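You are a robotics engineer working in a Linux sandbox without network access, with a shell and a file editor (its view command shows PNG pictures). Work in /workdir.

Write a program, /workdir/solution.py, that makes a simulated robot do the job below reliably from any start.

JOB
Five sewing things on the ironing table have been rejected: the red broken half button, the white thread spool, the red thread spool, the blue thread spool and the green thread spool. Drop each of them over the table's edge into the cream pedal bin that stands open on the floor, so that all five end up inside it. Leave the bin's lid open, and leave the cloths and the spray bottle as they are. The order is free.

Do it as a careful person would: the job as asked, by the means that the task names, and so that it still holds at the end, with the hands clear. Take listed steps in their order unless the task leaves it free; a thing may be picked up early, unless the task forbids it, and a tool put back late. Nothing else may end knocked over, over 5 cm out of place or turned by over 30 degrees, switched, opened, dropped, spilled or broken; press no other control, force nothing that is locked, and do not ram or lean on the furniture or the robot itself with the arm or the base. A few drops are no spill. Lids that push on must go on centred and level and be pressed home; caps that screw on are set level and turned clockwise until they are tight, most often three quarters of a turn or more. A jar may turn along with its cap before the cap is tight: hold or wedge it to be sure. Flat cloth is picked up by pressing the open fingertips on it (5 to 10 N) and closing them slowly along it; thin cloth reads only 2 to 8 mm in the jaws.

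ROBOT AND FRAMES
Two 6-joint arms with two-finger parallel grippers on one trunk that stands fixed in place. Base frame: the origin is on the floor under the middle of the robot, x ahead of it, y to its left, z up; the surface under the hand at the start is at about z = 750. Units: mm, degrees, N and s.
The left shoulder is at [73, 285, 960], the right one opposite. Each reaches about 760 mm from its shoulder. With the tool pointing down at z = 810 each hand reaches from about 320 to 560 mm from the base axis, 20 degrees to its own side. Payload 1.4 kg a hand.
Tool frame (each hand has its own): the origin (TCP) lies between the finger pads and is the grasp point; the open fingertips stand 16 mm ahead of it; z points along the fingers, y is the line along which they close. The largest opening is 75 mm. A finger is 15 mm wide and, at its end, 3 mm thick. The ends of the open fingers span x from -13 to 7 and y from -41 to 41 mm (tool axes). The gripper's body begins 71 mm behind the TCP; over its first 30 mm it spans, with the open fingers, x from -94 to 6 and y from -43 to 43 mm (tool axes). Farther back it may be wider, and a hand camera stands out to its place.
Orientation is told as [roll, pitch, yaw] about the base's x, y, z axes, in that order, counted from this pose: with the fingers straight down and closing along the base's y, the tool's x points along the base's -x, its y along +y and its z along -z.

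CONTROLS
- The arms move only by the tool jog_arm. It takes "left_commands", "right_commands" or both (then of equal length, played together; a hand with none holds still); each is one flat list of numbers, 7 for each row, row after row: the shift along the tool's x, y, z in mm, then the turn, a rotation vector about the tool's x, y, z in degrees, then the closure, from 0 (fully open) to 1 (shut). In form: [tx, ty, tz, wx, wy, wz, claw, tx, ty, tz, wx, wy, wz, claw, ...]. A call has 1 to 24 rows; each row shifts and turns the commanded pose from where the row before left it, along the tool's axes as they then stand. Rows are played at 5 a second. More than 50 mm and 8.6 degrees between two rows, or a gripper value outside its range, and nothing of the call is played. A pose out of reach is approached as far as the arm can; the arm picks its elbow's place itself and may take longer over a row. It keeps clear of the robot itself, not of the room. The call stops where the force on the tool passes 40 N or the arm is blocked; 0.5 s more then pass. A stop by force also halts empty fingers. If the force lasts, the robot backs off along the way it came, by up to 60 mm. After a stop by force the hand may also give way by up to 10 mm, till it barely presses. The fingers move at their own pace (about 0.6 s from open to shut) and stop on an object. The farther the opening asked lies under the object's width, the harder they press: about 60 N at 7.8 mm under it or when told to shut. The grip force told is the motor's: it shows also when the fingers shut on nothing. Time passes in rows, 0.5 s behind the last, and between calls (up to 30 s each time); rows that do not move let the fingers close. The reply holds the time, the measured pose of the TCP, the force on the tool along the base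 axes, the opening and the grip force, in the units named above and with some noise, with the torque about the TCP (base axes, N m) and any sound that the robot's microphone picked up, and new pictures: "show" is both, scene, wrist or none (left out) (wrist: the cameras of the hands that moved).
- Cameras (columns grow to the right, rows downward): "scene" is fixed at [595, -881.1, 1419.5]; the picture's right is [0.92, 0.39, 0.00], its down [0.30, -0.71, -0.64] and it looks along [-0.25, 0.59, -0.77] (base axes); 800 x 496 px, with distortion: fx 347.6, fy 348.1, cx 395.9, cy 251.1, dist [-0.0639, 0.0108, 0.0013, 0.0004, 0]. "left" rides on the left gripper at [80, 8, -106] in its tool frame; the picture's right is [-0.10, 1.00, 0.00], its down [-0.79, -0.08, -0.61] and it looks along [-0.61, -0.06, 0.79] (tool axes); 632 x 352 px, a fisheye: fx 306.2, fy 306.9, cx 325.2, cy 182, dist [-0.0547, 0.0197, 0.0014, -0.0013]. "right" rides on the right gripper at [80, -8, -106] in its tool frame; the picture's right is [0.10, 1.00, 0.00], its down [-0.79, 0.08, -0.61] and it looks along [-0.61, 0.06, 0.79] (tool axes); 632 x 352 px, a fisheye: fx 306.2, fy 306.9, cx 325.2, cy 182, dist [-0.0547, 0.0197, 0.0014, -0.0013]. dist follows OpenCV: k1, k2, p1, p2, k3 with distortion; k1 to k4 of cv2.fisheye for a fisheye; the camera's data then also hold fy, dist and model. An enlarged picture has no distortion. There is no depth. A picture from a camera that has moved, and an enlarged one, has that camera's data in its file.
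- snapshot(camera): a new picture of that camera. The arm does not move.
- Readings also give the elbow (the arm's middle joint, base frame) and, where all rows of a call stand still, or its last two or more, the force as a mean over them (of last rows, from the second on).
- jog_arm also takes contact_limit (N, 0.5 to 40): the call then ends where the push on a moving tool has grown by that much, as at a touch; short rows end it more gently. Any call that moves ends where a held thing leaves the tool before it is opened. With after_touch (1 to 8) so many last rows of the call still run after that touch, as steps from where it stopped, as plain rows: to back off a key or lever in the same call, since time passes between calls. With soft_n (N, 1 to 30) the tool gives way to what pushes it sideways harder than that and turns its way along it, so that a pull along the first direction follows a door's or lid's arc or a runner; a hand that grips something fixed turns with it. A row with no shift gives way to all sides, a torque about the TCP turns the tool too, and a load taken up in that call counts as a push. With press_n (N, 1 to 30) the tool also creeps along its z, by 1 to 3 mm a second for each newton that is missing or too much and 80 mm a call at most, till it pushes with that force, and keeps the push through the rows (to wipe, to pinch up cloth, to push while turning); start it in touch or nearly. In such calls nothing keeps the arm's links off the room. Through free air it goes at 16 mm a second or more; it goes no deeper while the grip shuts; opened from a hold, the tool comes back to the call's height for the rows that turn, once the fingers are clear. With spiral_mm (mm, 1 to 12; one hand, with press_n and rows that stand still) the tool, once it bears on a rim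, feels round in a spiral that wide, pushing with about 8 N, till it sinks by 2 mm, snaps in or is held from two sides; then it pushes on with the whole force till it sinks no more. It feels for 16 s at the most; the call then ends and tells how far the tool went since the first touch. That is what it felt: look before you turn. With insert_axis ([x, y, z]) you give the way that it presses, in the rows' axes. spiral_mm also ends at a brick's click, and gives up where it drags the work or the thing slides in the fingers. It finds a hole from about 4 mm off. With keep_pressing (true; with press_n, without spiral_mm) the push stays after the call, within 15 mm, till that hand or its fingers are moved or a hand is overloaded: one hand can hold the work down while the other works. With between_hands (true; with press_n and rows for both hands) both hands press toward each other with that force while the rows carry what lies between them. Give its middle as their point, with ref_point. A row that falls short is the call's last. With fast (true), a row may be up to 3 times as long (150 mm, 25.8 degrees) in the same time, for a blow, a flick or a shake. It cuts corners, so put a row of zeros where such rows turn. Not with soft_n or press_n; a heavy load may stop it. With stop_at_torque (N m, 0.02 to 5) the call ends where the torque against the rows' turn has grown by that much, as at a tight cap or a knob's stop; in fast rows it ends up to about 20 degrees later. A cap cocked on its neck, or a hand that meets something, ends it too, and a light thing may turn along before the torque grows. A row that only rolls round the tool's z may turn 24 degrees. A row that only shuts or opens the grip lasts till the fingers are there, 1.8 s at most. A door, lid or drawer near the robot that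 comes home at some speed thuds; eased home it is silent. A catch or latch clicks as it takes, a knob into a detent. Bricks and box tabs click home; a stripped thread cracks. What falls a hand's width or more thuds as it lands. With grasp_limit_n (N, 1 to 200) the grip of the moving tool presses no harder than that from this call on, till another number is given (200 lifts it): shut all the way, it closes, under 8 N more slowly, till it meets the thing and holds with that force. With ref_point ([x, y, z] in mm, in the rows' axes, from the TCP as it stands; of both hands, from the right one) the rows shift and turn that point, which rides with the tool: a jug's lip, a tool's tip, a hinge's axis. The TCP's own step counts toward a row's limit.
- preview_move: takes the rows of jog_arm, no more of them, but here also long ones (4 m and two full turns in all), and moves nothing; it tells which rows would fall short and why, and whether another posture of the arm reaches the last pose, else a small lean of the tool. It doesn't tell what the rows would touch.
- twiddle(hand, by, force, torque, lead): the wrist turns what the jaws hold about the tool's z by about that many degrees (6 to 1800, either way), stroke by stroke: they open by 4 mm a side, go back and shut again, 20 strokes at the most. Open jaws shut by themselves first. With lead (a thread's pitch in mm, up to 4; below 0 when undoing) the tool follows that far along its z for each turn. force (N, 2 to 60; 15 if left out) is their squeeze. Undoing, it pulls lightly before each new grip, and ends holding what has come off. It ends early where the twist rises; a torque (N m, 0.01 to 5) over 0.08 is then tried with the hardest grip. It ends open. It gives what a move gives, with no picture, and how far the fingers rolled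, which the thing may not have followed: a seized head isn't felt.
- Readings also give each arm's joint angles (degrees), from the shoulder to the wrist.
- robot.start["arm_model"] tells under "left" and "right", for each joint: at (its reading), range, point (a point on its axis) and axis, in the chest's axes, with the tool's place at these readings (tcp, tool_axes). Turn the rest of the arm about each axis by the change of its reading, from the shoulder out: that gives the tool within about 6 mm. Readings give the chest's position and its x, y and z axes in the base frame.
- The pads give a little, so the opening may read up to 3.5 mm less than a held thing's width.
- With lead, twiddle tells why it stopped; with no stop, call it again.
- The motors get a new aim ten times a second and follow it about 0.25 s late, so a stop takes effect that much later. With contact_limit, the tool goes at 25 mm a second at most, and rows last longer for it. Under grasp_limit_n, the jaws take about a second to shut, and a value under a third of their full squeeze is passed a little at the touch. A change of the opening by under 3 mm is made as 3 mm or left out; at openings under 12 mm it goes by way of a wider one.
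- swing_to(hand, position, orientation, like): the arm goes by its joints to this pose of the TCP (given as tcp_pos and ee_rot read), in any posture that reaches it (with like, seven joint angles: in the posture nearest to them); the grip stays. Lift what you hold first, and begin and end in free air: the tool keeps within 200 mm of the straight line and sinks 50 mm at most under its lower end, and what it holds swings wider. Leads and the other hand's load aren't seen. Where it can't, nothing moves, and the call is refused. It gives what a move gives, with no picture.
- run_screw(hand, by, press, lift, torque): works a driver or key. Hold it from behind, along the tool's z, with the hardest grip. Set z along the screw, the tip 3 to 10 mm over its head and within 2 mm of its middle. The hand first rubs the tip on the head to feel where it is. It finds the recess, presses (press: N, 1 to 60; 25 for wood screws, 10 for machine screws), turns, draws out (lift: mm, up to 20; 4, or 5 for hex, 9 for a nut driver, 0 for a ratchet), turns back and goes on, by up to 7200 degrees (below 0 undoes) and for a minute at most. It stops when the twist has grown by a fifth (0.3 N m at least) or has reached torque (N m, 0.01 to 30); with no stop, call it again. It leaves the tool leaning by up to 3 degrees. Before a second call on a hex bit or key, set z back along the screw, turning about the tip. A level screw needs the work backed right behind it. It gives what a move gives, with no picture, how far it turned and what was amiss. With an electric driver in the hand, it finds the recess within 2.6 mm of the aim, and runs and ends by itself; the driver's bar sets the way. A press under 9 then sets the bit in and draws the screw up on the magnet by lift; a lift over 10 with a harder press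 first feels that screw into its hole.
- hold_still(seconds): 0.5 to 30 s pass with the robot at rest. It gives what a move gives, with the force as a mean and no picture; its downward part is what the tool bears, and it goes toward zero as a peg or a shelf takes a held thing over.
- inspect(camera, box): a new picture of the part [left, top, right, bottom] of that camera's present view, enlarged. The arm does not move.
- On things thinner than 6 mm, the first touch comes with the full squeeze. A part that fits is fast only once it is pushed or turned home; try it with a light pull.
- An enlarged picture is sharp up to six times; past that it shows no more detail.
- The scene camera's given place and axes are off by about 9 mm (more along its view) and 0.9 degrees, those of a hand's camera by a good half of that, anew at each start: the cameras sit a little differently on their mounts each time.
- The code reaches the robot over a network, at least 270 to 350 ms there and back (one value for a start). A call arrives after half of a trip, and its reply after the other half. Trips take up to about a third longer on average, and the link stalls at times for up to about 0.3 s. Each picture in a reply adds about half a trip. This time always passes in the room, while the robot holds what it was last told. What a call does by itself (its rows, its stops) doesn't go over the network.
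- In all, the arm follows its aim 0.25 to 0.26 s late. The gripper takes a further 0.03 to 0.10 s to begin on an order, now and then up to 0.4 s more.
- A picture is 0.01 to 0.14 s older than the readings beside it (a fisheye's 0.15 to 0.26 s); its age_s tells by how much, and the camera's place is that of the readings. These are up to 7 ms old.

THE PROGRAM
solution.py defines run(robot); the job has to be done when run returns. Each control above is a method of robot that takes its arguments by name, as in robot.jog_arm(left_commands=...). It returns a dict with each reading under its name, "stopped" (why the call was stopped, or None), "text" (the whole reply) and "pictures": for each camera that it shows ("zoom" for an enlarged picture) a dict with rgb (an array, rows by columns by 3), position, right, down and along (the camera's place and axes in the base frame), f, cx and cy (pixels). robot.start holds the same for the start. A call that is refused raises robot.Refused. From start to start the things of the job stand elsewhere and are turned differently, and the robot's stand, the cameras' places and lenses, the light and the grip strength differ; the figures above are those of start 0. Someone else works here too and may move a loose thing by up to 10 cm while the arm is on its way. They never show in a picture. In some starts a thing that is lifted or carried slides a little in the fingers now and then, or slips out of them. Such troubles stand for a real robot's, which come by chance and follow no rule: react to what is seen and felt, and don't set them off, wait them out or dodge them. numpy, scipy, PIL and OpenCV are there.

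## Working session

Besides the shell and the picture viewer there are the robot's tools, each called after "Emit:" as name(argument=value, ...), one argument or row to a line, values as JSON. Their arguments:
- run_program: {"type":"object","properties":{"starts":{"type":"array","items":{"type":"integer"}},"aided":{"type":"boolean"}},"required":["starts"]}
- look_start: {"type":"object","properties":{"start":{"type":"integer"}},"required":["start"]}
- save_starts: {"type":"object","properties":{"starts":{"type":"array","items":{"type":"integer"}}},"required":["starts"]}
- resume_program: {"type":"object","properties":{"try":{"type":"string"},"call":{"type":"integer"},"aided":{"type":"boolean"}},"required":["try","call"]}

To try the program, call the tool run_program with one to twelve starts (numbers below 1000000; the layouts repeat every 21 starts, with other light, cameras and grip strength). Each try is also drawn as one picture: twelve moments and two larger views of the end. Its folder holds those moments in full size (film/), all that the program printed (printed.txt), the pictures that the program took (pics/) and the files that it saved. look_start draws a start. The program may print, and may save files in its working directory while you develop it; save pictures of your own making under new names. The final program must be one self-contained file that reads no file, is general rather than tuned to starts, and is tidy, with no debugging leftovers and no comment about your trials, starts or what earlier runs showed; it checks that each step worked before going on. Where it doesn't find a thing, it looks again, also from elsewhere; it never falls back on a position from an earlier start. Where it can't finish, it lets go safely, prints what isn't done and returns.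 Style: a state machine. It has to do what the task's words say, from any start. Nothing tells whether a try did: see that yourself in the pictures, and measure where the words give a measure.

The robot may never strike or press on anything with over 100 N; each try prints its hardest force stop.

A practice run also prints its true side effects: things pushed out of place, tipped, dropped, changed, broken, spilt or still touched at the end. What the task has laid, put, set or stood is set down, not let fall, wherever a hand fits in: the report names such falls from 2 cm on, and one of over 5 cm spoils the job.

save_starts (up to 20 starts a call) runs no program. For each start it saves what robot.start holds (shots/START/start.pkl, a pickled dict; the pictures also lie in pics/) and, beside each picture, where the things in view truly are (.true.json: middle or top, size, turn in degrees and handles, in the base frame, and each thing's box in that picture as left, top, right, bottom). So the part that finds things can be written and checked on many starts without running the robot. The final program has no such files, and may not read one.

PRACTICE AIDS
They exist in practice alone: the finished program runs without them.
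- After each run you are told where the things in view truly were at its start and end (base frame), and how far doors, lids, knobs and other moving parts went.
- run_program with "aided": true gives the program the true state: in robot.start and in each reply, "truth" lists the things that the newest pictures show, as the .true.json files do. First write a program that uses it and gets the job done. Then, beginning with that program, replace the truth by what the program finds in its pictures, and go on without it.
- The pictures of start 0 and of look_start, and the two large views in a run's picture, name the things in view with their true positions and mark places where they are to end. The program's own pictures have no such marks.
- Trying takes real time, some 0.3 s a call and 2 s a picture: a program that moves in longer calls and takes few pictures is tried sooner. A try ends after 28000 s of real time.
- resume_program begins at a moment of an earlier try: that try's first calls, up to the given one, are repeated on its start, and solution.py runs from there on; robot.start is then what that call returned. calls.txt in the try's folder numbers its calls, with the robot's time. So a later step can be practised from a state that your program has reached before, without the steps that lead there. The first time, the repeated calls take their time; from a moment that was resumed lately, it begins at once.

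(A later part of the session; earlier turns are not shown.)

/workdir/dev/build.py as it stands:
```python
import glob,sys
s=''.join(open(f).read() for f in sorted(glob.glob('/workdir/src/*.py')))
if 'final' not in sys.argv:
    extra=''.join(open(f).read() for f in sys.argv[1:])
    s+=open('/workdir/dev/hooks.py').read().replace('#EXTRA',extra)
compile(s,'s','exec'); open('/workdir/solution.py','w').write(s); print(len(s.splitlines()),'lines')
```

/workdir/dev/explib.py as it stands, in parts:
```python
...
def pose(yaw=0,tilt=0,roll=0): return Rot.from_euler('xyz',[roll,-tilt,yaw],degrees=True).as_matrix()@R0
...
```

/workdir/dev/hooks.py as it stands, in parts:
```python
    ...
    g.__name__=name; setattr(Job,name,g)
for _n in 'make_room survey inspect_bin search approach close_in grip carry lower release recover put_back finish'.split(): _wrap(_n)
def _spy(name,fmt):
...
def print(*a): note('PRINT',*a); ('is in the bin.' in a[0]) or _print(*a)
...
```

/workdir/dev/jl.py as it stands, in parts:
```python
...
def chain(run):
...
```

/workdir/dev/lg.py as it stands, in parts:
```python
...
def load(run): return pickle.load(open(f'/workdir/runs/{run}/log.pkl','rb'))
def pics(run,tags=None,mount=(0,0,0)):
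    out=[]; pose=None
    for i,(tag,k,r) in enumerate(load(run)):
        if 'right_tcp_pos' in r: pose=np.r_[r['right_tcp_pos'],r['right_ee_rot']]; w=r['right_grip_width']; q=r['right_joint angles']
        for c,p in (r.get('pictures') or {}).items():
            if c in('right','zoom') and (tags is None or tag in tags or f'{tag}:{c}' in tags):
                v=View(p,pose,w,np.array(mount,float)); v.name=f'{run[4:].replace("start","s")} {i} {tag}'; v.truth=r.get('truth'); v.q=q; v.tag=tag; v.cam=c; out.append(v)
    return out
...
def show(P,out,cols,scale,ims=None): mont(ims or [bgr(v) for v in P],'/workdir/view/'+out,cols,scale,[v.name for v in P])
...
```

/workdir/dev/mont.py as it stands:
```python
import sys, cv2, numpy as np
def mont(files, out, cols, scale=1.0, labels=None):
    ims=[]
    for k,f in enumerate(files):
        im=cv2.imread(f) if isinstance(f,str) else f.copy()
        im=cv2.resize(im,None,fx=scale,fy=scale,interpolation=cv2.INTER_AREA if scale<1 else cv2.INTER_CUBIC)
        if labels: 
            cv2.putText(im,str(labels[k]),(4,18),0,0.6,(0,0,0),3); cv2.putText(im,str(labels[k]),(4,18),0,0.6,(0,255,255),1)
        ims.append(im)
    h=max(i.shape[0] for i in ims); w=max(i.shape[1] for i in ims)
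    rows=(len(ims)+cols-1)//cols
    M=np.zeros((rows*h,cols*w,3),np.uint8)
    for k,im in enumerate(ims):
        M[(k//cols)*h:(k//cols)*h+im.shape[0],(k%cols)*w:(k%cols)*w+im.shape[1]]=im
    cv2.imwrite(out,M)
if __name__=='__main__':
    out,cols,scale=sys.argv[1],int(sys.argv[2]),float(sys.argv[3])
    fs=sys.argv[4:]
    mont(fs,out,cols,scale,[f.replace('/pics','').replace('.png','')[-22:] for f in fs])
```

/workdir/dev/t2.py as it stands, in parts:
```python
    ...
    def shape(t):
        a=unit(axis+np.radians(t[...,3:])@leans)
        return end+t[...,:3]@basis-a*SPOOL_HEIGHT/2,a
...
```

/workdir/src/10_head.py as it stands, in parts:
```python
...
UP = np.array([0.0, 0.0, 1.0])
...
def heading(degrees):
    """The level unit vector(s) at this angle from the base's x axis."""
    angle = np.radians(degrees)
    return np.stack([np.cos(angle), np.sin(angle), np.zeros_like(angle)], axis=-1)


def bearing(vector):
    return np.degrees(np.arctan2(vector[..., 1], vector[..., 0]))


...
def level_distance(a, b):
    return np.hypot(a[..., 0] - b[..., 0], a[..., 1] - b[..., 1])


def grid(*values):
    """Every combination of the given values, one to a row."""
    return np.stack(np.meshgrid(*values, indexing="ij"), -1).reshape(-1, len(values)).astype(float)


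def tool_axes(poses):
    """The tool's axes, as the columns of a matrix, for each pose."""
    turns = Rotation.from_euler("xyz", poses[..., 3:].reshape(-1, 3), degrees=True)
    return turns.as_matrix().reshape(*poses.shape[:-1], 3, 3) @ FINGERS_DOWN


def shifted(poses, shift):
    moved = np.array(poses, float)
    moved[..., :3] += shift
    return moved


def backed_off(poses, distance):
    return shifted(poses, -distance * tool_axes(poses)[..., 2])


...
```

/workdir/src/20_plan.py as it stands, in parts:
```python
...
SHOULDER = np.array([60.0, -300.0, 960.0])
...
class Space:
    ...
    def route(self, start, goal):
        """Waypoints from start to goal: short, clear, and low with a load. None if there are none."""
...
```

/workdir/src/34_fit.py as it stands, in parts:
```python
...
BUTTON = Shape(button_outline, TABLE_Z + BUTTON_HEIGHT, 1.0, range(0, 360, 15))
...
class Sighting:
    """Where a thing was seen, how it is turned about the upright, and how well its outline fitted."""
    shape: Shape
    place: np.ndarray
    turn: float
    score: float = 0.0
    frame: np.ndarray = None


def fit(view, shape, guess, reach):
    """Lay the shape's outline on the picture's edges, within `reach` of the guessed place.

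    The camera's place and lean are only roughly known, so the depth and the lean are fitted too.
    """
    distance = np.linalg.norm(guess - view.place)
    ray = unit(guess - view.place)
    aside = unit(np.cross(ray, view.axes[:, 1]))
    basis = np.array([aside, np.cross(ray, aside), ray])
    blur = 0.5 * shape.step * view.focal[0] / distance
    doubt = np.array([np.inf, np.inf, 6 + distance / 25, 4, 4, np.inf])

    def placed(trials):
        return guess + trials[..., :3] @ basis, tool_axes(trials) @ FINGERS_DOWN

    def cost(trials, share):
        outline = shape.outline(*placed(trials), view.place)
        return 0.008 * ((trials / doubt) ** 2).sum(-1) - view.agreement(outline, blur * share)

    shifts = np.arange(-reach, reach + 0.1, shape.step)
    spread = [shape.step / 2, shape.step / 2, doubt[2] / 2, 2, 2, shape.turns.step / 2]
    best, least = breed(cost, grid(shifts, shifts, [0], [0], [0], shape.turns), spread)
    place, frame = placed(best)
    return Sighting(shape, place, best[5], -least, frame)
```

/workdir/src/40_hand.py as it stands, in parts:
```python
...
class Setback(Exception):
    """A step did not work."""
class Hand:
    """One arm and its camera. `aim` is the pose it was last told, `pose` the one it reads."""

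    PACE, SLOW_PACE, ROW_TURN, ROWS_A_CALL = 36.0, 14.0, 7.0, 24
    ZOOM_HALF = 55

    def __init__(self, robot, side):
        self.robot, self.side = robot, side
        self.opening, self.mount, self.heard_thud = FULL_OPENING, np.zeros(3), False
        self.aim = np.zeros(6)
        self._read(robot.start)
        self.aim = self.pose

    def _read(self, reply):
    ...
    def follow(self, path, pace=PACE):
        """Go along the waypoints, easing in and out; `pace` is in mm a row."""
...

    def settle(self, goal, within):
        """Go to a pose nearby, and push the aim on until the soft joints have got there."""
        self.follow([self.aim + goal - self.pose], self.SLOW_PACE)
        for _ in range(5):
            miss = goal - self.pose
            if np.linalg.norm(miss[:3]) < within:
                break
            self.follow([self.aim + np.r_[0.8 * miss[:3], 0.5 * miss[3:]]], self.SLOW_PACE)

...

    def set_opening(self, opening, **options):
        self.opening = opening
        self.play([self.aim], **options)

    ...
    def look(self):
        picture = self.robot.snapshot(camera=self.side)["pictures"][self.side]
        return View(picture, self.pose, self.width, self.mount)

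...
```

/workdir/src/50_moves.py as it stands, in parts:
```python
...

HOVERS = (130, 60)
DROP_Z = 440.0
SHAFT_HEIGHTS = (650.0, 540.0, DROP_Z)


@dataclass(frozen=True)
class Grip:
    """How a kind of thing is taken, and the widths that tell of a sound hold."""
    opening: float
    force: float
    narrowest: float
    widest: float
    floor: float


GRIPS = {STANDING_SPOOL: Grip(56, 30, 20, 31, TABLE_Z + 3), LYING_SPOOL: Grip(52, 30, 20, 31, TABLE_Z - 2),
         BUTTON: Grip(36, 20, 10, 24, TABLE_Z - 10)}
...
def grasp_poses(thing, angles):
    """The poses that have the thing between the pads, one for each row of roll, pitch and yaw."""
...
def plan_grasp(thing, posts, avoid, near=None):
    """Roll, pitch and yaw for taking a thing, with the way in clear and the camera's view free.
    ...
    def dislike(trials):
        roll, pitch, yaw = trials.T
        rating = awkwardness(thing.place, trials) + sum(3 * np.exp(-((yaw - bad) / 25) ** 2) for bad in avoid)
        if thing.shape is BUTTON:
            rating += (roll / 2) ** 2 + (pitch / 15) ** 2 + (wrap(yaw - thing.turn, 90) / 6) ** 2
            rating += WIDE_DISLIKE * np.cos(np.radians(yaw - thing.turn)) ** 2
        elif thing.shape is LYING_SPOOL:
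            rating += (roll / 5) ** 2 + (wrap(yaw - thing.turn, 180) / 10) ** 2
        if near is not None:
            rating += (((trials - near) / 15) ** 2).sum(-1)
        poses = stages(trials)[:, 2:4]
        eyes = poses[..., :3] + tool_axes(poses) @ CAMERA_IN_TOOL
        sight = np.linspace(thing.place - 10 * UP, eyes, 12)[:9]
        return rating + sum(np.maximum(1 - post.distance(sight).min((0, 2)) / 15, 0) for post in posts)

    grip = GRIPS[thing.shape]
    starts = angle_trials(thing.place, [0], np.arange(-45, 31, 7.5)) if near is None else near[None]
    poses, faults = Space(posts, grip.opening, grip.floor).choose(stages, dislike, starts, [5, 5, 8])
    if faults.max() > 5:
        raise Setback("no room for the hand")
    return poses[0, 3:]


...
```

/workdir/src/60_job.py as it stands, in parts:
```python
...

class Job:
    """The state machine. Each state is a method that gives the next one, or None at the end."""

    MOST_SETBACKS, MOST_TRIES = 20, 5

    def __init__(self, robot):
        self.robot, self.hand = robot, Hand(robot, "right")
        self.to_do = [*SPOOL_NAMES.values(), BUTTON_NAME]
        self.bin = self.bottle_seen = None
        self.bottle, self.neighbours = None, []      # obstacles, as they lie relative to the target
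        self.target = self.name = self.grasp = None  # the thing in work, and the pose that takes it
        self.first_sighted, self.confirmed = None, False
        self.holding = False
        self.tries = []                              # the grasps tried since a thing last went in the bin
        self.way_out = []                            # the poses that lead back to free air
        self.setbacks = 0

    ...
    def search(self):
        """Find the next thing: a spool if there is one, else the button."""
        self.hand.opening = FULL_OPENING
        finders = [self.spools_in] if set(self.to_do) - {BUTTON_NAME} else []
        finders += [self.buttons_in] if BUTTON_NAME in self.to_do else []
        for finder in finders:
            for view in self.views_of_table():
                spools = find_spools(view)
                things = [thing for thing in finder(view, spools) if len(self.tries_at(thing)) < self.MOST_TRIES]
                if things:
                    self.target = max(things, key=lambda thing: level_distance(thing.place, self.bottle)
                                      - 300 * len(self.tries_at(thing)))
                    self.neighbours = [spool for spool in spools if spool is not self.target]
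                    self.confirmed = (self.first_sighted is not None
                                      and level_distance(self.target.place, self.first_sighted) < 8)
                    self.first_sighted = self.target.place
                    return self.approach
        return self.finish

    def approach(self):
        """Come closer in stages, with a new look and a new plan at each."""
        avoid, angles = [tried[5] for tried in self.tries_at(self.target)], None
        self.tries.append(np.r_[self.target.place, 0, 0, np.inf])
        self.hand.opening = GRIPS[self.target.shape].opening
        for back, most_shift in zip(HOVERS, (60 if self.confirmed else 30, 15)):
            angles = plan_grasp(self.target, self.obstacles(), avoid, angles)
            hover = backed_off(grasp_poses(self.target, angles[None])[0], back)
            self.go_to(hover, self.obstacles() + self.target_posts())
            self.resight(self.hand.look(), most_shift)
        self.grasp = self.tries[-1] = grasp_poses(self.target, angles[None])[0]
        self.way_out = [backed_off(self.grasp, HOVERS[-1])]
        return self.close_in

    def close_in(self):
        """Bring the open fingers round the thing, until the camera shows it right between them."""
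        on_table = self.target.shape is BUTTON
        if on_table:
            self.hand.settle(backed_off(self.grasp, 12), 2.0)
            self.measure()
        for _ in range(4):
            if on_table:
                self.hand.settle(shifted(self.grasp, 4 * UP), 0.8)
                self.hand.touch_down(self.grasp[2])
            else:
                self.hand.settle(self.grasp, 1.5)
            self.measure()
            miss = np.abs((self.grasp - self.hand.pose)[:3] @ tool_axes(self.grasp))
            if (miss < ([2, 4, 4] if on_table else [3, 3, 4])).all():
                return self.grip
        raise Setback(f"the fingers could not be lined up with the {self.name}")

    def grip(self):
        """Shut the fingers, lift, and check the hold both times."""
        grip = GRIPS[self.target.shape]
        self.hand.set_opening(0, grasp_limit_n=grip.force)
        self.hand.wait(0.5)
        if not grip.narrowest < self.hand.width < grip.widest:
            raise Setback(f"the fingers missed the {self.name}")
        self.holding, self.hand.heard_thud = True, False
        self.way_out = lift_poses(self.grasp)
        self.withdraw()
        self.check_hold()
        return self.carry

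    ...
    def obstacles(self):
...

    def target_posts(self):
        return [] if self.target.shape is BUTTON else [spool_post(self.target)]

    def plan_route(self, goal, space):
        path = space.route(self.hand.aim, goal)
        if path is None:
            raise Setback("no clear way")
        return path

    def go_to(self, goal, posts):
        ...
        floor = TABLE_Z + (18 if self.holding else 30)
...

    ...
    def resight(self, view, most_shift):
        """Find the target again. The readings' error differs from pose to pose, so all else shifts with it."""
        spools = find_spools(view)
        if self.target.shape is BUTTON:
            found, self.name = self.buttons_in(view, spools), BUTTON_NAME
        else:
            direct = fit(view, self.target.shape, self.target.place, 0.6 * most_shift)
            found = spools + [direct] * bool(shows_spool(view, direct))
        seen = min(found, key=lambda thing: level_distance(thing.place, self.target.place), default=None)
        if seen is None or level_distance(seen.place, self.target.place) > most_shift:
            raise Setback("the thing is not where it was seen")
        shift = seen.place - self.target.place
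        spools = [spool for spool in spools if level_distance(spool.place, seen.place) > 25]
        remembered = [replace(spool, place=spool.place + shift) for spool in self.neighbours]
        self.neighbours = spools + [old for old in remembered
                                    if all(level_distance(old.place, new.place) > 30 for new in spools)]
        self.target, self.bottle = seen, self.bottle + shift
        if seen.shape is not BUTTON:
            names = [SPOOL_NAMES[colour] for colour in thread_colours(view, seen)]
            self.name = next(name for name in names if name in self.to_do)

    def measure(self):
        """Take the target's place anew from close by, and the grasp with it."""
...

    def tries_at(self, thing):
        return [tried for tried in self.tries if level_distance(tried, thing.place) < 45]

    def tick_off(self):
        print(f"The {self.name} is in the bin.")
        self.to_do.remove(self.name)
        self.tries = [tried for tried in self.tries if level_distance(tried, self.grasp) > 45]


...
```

```bash
cd /workdir/dev; cat > u4.py <<'E'
from jl import *
np.set_printoptions(precision=1)
L=load('008_start9')
for i,tag,P,e,q,dq,arm in chain('008_start9')[:62]: print(i,tag,L[i][1].get('call','')[:4],L[i][1].get('grasp_limit_n',''),'e',e,'dq0 %.2f'%dq[0])
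E
python u4.py
```

```text
0 start   e [0. 0. 0. 0. 0. 0.] dq0 0.00
1 make_room jog_  e [ 0.  -0.2  0.   0.   0.   0. ] dq0 -0.04
2 make_room jog_  e [ 1.   0.4  1.3  0.  -0.1  0.1] dq0 0.12
3 survey jog_  e [ 0.1  0.1 -0.4 -0.3 -0.1  0.2] dq0 0.24
5 survey jog_  e [ 1.3  0.6  0.3  0.  -0.1 -0.6] dq0 -0.06
7 survey jog_  e [-1.3 -0.5  0.   0.3 -0.2 -0.1] dq0 -0.42
9 survey jog_  e [-0.8 -1.   0.5  0.1 -0.2 -0.4] dq0 -0.49
11 survey jog_  e [ 0.3  0.3  0.6 -0.2 -0.1  0.7] dq0 0.27
13 inspect_bin jog_  e [-1.   0.9 -2.7  0.9  0.2 -0.4] dq0 -0.21
15 inspect_bin jog_  e [0.2 0.7 1.3 0.  0.4 0.5] dq0 0.24
17 search jog_  e [ 0.8 -2.   0.   0.   0.2 -0.1] dq0 -0.27
19 approach jog_  e [ 1.8  2.6 -2.1 -0.1  0.2  0.5] dq0 0.43
21 approach jog_  e [-0.5  0.6 -4.3 -0.3  0.6 -0.1] dq0 0.14
23 close_in jog_  e [-2.7 -0.5 -3.2 -0.4  0.7 -0.3] dq0 0.11
24 close_in jog_  e [-2.4 -0.9 -1.9 -0.3  0.4 -0.3] dq0 0.05
25 close_in jog_  e [-1.5 -1.3 -0.8 -0.2  0.2 -0. ] dq0 -0.05
26 close_in jog_  e [-0.6 -1.   0.1 -0.1 -0.1  0.2] dq0 -0.02
27 close_in jog_  e [ 0.1 -1.4  1.3  0.  -0.2  0.1] dq0 -0.19
28 close_in jog_  e [ 0.6 -0.8  1.9  0.2 -0.5  0.2] dq0 -0.13
30 close_in jog_  e [ 2.3  0.1  2.1  0.4 -0.9  0. ] dq0 -0.16
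31 close_in jog_  e [ 3.   1.3  2.3  0.3 -0.7  0. ] dq0 0.02
32 close_in jog_  e [ 3.7  1.3  2.4  0.3 -0.7 -0.1] dq0 -0.10
34 grip jog_ 30 e [ 3.2  2.1  2.2  0.2 -0.7  0. ] dq0 0.15
35 grip hold  e [ 3.1  2.1  2.2  0.2 -0.7  0. ] dq0 0.16
36 grip jog_  e [ 3.2  1.3  4.6  0.4 -0.8 -0.2] dq0 -0.06
37 carry jog_  e [-1.  -2.2  7.8 -0.6 -0.7 -0.2] dq0 -0.13
38 carry jog_  e [-0.8  2.5 -3.3  0.7  0.2 -0.6] dq0 -0.07
40 lower jog_  e [-4.2  4.1 -5.6  0.6  0.  -0.5] dq0 -0.31
42 lower jog_  e [-1.7 -0.6 -4.3  0.3  0.1 -0.5] dq0 -0.32
44 lower jog_  e [-2.2  3.4 -3.2  0.6  0.4 -0.4] dq0 -0.02
45 release jog_  e [-1.7  4.3 -3.1  0.6  0.5 -0.3] dq0 0.16
46 release hold  e [-1.7  4.3 -3.1  0.6  0.5 -0.3] dq0 0.16
47 release jog_  e [ 0.6 -0.4 -0.4  0.2  0.7  0.5] dq0 0.26
48 search jog_  e [ 0.1 -0.3  1.4  0.   0.1 -0.3] dq0 -0.11
50 approach jog_  e [-1.5 -0.1 -4.  -0.1  0.5  0.4] dq0 0.07
52 approach jog_  e [-3.  -0.8 -8.1 -0.2  1.  -0.1] dq0 -0.01
54 close_in jog_  e [ 0.4  0.2 -3.5 -0.   0.1 -0.2] dq0 -0.02
55 close_in jog_  e [ 0.3  0.3 -1.5 -0.   0.  -0.3] dq0 -0.01
56 close_in jog_  e [ 1.   0.5  0.4  0.1 -0.3 -0.4] dq0 -0.01
57 close_in jog_  e [ 1.1  0.6  2.   0.2 -0.5 -0.2] dq0 -0.02
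58 close_in jog_  e [ 1.   0.6  4.9  0.3 -0.5 -0.1] dq0 -0.03
59 close_in jog_  e [ 2.5  1.1  6.4  0.4 -1.  -0.1] dq0 -0.03
61 grip jog_ 30 e [ 2.   1.4  4.6  0.3 -0.9 -0.1] dq0 0.07
62 grip hold  e [ 2.3  0.9  4.6  0.3 -0.8 -0.1] dq0 -0.01
63 grip jog_  e [ 3.6  0.8  6.8  0.3 -1.4 -0.2] dq0 -0.03
64 carry jog_  e [-2.2 -0.9 -2.2 -0.1  0.4 -0.6] dq0 -0.14
65 carry jog_  e [-0.5  0.   4.4 -0.3 -0.7 -0.8] dq0 -0.29
67 lower jog_  e [-3.2  2.9 -5.9  0.6  0.2 -0.6] dq0 -0.24
69 lower jog_  e [-2.9  0.7 -4.3  0.3  0.3 -0.3] dq0 -0.28
71 lower jog_  e [-2.5  5.8 -4.4  0.6  0.6 -0.4] dq0 0.21
72 release jog_  e [-2.8  5.5 -4.   0.5  0.3 -0.5] dq0 0.08
73 release hold  e [-2.8  5.5 -4.   0.5  0.3 -0.5] dq0 0.08
74 release jog_  e [-1.9  0.  -2.9  0.4  0.4  0.2] dq0 -0.12
75 search jog_  e [ 0.4  0.6 -2.1 -0.1  0.3 -0.5] dq0 0.20
77 approach jog_  e [-0.7 -0.3 -1.6 -0.2  0.5  0.4] dq0 0.15
78 approach jog_  e [ 1.3  1.3 -0.9 -0.  -0.4  0.5] dq0 0.30
80 recover jog_  e [ 1.4  1.3 -0.9 -0.  -0.4  0.5] dq0 0.28
81 search jog_  e [ 2.9  0.8  1.9 -0.3 -1.2 -0.7] dq0 0.12
83 approach jog_  e [ 1.2  1.4 -3.  -0.1 -0.1  0.2] dq0 0.19
85 recover jog_  e [ 0.9  1.1 -3.  -0.1 -0.1  0.1] dq0 0.17
86 search jog_  e [ 2.  -0.2 -0.6  0.3 -0.1 -0.7] dq0 -0.16
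88 approach jog_  e [ 3.4  2.2 -3.8 -1.2 -1.   3.9] dq0 1.84
```

```bash
cd /workdir/dev; python -c "
from jl import *
L=load('008_start9'); r=L[88][2]; print([k for k in r]); print(r['text'][:900]); print(np.reshape(L[88][1]['right_commands'],(-1,7))[[0,1,2,-3,-2,-1]], len(L[88][1]['right_commands'])/7)
for o in chain('008_start9'):
    if 88<=o[0]<104: print(o[0],o[1],o[3],o[4])
"; sed -n '/#88 /,/#104 /p' ../runs/008_start9/log.txt | grep -v snapshot | cut -c1-170
```

```text
['stopped', 'text', 'time', 'left_tcp_pos', 'left_ee_rot', 'left_force', 'left_ft_torque', 'left_grip_width', 'left_grip_force', 'left_joint angles', 'left_elbow', 'right_tcp_pos', 'right_ee_rot', 'right_force', 'right_ft_torque', 'right_grip_width', 'right_grip_force', 'right_joint angles', 'right_elbow', "right joints allow a turn about the tool's z of", 'chest position', 'chest axes', 'truth', 'pictures']
time: 187.2
left_tcp_pos: [237.8, 468.7, 992.4]
left_ee_rot: [0.2, -0.2, 40.2]
left_force: [-0.1, 0.7, -0.9]
left_ft_torque: [0.03, 0.02, 0.06]
left_grip_width: 75.0
left_grip_force: 0.0
left_joint angles: [-42.9, 3.5, 0.0, 98.2, 78.1, 90.2, -2.7]
left_elbow: [86.0, 324.1, 1223.9]
right_tcp_pos: [243.3, -321.5, 889.4]
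right_ee_rot: [-6.3, 43.9, 98.8]
right_force: [0.8, 3.3, -0.7]
right_ft_torque: [0.02, 0.04, -0.08]
right_grip_width: 56.2
right_grip_force: 0.1
right_joint angles: [40.1, 2.6, 0.0, 145.5, 52.1, 130.2, -53.8]
right_elbow: [83.9, -279.0, 1224.0]
right joints allow a turn about the tool's z of: [70.0, -60.0]
chest position: [0.1, -0.3, 960.1]
chest axes: [[1.0, 0.0, 0.0], [0.0, 1.0, 0.0], [0.0, 0.0, 1.0]]
[[ 0.6  1.2  2.2  0.1  0.8 -2.2  0.3]
 [ 1.   2.4  4.3  0.4  1.5 -4.3  0.3]
 [ 1.1  3.7  6.5  0.8  2.2 -6.5  0.3]
 [-7.2  0.3  2.3  4.7  1.7 -5.1  0.3]
 [-4.8 -0.1  1.4  3.2  1.1 -3.3  0.3]
 [-2.4 -0.2  0.7  1.6  0.6 -1.6  0.3]] 22.0
88 approach [ 3.4  2.2 -3.8 -1.2 -1.   3.9] [ 40.1   2.6 145.5  52.1 130.2 -53.8]
90 recover [ 3.5  2.2 -3.8 -1.2 -1.   3.9] [ 40.1   2.6 145.5  52.1 130.2 -53.8]
91 search [ 6.2  4.6  0.3 -1.4 -1.4  2.8] [-30.2  -2.6  99.6  84.9  89.5   0.3]
93 approach [ 2.1  1.7 -4.4 -1.5 -0.4  3.7] [ 36.7  -2.3 145.9  50.7 129.3 -50.9]
95 approach [-0.2  1.4 -5.3 -0.7  0.6  2.9] [ 27.3   2.1 155.8  23.5 126.8 -63.7]
97 close_in [ 3.7  1.6 -5.9 -1.   0.   3.1] [ 14.3  18.1 162.5  -9.6 125.7 -83.1]
98 close_in [ 6.4  2.5 -4.4 -1.  -0.3  3.3] [ 14.   19.  162.5 -10.6 125.7 -83.5]
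99 close_in [ 5.6  3.1 -4.2 -1.2 -0.3  3.4] [ 13.9  18.9 161.9 -10.3 125.7 -83.6]
101 close_in [ 6.2  1.7 -2.3 -1.1 -0.8  3.3] [ 12.8  18.6 162.9 -11.7 125.8 -85.4]
102 close_in [ 6.6  2.1 -1.3 -0.9 -0.9  3.2] [ 12.4  18.4 163.1 -12.1 125.8 -85.9]
   #88 t=187.2 [ 243.3 -321.5  889.4   -6.3   43.9   98.8] F [0.8, 3.3, -0.7] w 56.2  
  > find_spools ['[ 272.7 -376.1  793. ] t0 s0.59']
  > fit standing_outline [ 282.  -405.5  807.9] -> [ 261.3 -408.2  800.1] t0 s0.22
PRINT approach: the thing is not where it was seen
STATE recover
   #90 t=189.2 [ 243.2 -321.5  889.4   -6.3   43.9   98.8] F [1.6, 2.7, -1.6] w 56.2  
STATE search
   #91 t=194.4 [ 239.7 -402.3 1014.7    0.5    1.9  -30.5] F [1.7, -0.8, -0.9] w 75.0  
  > find_bottle [ 351. -453.  908.] 0.57
  > find_spools ['[ 281.7 -406.7  807.1] t-1 s0.65']
STATE approach
  > plan_grasp [-15.1  40.7  90.9]
   #93 t=203.2 [ 244.4 -327.   893.6  -14.6   39.2   87.5] F [-0.2, -1.2, 2.1] w 56.0  
  > find_spools ['[ 273.2 -376.9  796.4] t-1 s0.64']
  > fit standing_outline [ 281.7 -406.7  807.1] -> [ 273.3 -376.9  796.2] t0 s0.64
  > plan_grasp [-16.2  33.9  89.7]
   #95 t=206.0 [ 256.9 -346.1  836.3  -16.9   33.2   86.4] F [-0.1, 0.7, 2.3] w 56.0  
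  > find_spools ['[ 274.  -383.2  795. ] t0 s0.63']
  > fit standing_outline [ 273.3 -376.9  796.2] -> [ 273.7 -383.1  795.7] t0 s0.63
STATE close_in
   #97 t=209.2 [ 269.8 -383.3  783.3  -15.6   33.6   89.8] F [-0.4, 0.6, 1.9] w 56.0  
   #98 t=210.7 [ 270.3 -384.   781.2  -15.5   33.7   89.8] F [-1.0, -0.5, 1.2] w 56.0  
   #99 t=212.2 [ 273.8 -383.8  782.2  -15.9   33.6   89.6] F [-1.2, -0.2, 1.2] w 56.0  
  > fit standing_outline [ 273.7 -383.1  795.7] -> [ 271.9 -389.4  797.6] t-0 s0.83
   #101 t=214.2 [ 271.3 -388.1  782.7  -15.6   34.    90.1] F [1.6, 2.2, -3.1] w 56.0  
   #102 t=215.7 [ 271.4 -389.5  783.3  -15.7   34.1   90.1] F [1.6, 1.4, -3.0] w 56.0  
  > fit standing_outline [ 271.9 -389.4  797.6] -> [ 271.7 -389.8  798.4] t1 s0.80
STATE grip
   #104 t=218.5 [ 272.1 -389.5  784.2  -16.2   34.1   90. ] F [-0.3, 0.2, 0.8] w 25.8  
```

```bash
cd /workdir/dev; cat > v4.py <<'E'
from lg import *
def mount(run): return np.array([l for l in open(f'/workdir/runs/{run}/log.txt') if 'find_mount' in l][0].split('[')[1].strip(' ]\n').split(),float)
if __name__=='__main__':
  run='008_start0'
  P=[v for v in pics(run,['approach'],mount(run)) if v.pose[4]<-40][:1]
  run='008_start9'
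  P+=[v for v in pics(run,['approach','close_in'],mount(run)) if v.pose[4]>30][2:5]+pics(run,['lower'],mount(run))[:2]
  show(P,'a.png',3,0.9)
E
python v4.py; sed -n '/STATE carry/,/STATE search/p' ../runs/008_start9/log.txt | grep -e '>' | cut -c1-150 | head -20
```

```text
  > fit rim_outline [ 266. -628.  345.] -> [ 273.7 -633.1  344.3] t1 s0.53
  > find_rim ('[ 273.7 -633.1  344.3] t1 s0.53', 0.95)
  > plan_shaft [ 272.9 -621.3  650.    -0.7  -10.2  -43.1] [0. 0. 0.]
  > fit rim_outline [ 273.7 -633.1  344.3] -> [ 268.1 -633.5  347.4] t0 s0.37
  > plan_shaft [ 268.4 -621.7  650.    -0.8   -9.8  -43.3] [0. 0. 0.]
  > fit rim_outline [ 268.1 -633.5  347.4] -> [ 257.4 -624.1  351. ] t-0 s0.43
  > plan_shaft [ 262.5 -614.8  650.    -1.    -8.8  -43.5] [0. 0. 0.]
  > fit rim_outline [ 266. -628.  345.] -> [ 275.5 -634.9  363.1] t-0 s0.46
  > find_rim ('[ 275.5 -634.9  363.1] t-0 s0.46', 0.86)
  > plan_shaft [ 274.7 -623.4  650.    -0.8  -10.9  -42.7] [0. 0. 0.]
  > fit rim_outline [ 275.5 -634.9  363.1] -> [ 253.6 -631.2  372.1] t-0 s0.30
  > plan_shaft [ 258.9 -622.   650.    -1.    -9.8  -42.9] [0. 0. 0.]
  > fit rim_outline [ 253.6 -631.2  372.1] -> [ 259.9 -625.1  351.1] t-1 s0.37
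  > plan_shaft [ 264.8 -615.8  650.    -0.9   -8.8  -43.1] [0. 0. 0.]
  > fit rim_outline [ 266. -634.  345.] -> [ 272.  -633.4  347. ] t3 s0.51
  > find_rim ('[ 272.  -633.4  347. ] t3 s0.51', 0.92)
  > plan_shaft [ 272.5 -621.5  650.    -0.6  -10.2  -43.8] [0. 0. 0.]
  > fit rim_outline [ 272.  -633.4  347. ] -> [ 264.2 -633.2  351.9] t0 s0.35
  > plan_shaft [ 267.5 -622.6  650.    -0.7   -9.9  -43.9] [0. 0. 0.]
  > fit rim_outline [ 264.2 -633.2  351.9] -> [ 257.1 -624.   351.3] t0 s0.48
```

View /workdir/view/a.png

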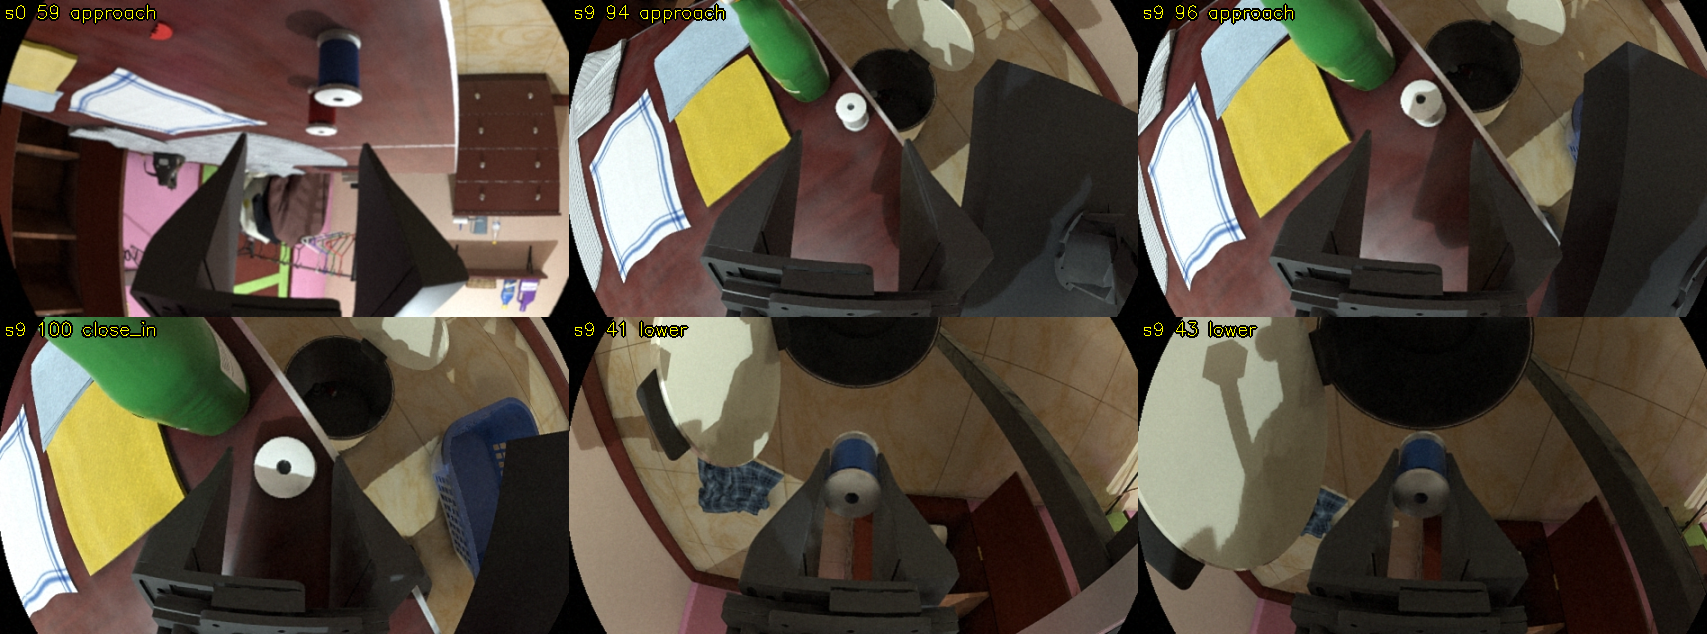

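```bash
cd /workdir/src; cat > ../dev/ed.py <<'E'
def sub(f,*pairs):
    p='/workdir/src/'+f; s=open(p).read()
    for a,b in zip(pairs[::2],pairs[1::2]):
        assert s.count(a)==1,(f,s.count(a),a); s=s.replace(a,b)
    open(p,'w').write(s)
def between(f,a,b,new):
    p='/workdir/src/'+f; s=open(p).read(); assert s.count(a)==1,(a,s.count(a)); i=s.index(a); j=s.index(b,i+1) if b else len(s); open(p,'w').write(s[:i]+new+s[j:])
E
cd ../dev; python - <<'E'
from ed import *
sub('34_fit.py',"grid(shifts, shifts, [0], [0], [0], shape.turns), spread)","grid(shifts, shifts, [-doubt[2], 0, doubt[2]], [0], [0], shape.turns), spread)",
'''    frame: np.ndarray = None
''','''    frame: np.ndarray = None

    def levelled(self):
        """The same, at the height that such a thing has on the table."""
        return replace(self, place=np.r_[self.place[:2], self.shape.z])
''')
between('40_hand.py','    def settle(self','    def set_opening','''    def settle(self, goal):
        """Go to a pose nearby, and push the aim on until the soft joints have about got there."""
        for _ in range(3):
            self.follow([self.aim + goal - self.pose], self.SLOW_PACE)
            if np.linalg.norm((goal - self.pose)[:3]) < 3:
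                break

    def come_down_by(self, shift):
        """Shift the aim by way of a loop from above, so that the joints' friction acts alike each time."""
        aim = shifted(self.aim, shift)
        above = shifted(aim, 22 * UP)
        rise = shifted(self.aim, max(above[2] - self.aim[2], 0) * UP)
        self.follow([rise, shifted(above, -12 * heading(bearing(aim - SHOULDER))), above, aim], pace=6)

    def catch_up(self):
        """Keep the aim near the reading: a row that fell a little short is not always reported."""
        self.aim = self.pose + np.clip(self.aim - self.pose, -self.MOST_LAG, self.MOST_LAG)

''')
sub('40_hand.py',"    ZOOM_HALF = 55\n","    MOST_LAG = np.array([6, 6, 9, 1.2, 1.2, 1.0])\n    ZOOM_HALF = 55\n")
sub('50_moves.py','''        if thing.shape is BUTTON:
            rating += (roll / 2)''','''        rating += (np.minimum(pitch + 32, 0) / 7) ** 2
        if thing.shape is BUTTON:
            rating += (roll / 2)''',"    grip = GRIPS[thing.shape]\n    starts","    thing, grip = thing.levelled(), GRIPS[thing.shape]\n    starts",
"HOVERS = (130, 60)\n","HOVERS = (130, 60)\nFINGERTIP_PRESS = 6.0\n")
between('60_job.py','''                if things:
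''','    def grip(self)','''                if things:
                    thing = max(things, key=lambda thing: level_distance(thing.place, self.bottle)
                                - 150 * len(self.tries_at(thing)))
                    self.target = thing.levelled()
                    self.neighbours = [spool for spool in spools if spool is not thing]
                    return self.approach
        return self.finish

    def approach(self):
        """Come closer in stages, with a new look and a new plan at each.

        By the bottle, a large shift is only put down to the readings' error once a second look from
        above has shown that the thing was not moved.
        """
        avoid = [tried.yaw for tried in self.tries_at(self.target) if tried.yaw is not None]
        doubtful = self.is_by_bottle() and not self.tries_at(self.target, within=8)
        self.tries.append(Try(self.target.place))
        self.hand.opening, angles = GRIPS[self.target.shape].opening, None
        for back, most_shift in zip(HOVERS, (30 if doubtful else 60, 20)):
            angles = plan_grasp(self.target, self.obstacles(), avoid, angles)
            hover = backed_off(grasp_poses(self.target, angles[None])[0], back)
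            self.go_to(hover, self.obstacles() + self.target_posts())
            self.tries[-1].yaw = angles[2]
            self.resight(self.hand.look(), most_shift)
        self.grasp = grasp_poses(self.target, angles[None])[0]
        self.way_out = [backed_off(self.grasp, HOVERS[-1])]
        return self.straddle_button if self.target.shape is BUTTON else self.straddle_spool

    def straddle_spool(self):
        """Bring the open fingers round the spool, until the camera shows it right between them."""
        for _ in range(4):
            self.hand.settle(self.grasp)
            self.measure()
            miss = (self.grasp - self.hand.pose)[:3] @ tool_axes(self.grasp)
            if np.abs(miss).max() < 4:
                return self.grip
        raise Setback(f"the fingers could not be lined up with the {self.name}")

    def straddle_button(self):
        """Set the open fingertips lightly on the table, until the camera shows the button between them."""
        hand = self.hand
        hand.come_down_by((self.grasp - hand.pose)[:3] + 12 * UP)
        free_lag = hand.pose[2] - hand.aim[2]
        self.measure()
        shift = (self.grasp - hand.pose)[:3] - FINGERTIP_PRESS * UP
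        for _ in range(5):
            hand.come_down_by(shift)
            self.measure()
            press, miss = hand.pose[2] - hand.aim[2] - free_lag, (self.grasp - hand.pose)[:3]
            lengthwise, crosswise = heading(self.grasp[5] + np.array([0, 90])) @ miss
            if press > FINGERTIP_PRESS / 2 and abs(lengthwise) < 1.8 and abs(crosswise) < 4:
                return self.grip
            shift = np.r_[0.8 * miss[:2], press - FINGERTIP_PRESS]
        raise Setback(f"the fingers could not be lined up with the {self.name}")

''')
sub('60_job.py',"        self.first_sighted, self.confirmed = None, False\n","",
"# the grasps tried since a thing last went in the bin","# the tries at things that are still on the table",
'''class Job:
''','''@dataclass
class Try:
    """Where a thing was seen from above, and the yaw with which the hand then went for it."""
    place: np.ndarray
    yaw: float = None


class Job:
''',
"        self.target, self.bottle = seen, self.bottle + shift\n","        if self.is_by_bottle():\n            self.bottle = self.bottle + shift\n        self.target = seen\n",
'''    def target_posts(self):''','''    def is_by_bottle(self):
        return level_distance(self.target.place, self.bottle) < 220

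    def target_posts(self):''',
"        path = space.route(self.hand.aim, goal)","        self.hand.catch_up()\n        path = space.route(self.hand.aim, goal)",
'''    def tries_at(self, thing):
        return [tried for tried in self.tries if level_distance(tried, thing.place) < 45]''','''    def tries_at(self, thing, within=40):
        return [tried for tried in self.tries if level_distance(tried.place, thing.place) < within]''',
"if level_distance(tried, self.grasp) > 45]","if level_distance(tried.place, self.tries[-1].place) > 40]")
E
sed -i 's/approach close_in grip/approach straddle_spool straddle_button grip/' hooks.py; python build.py
```

```text
1296 lines
```

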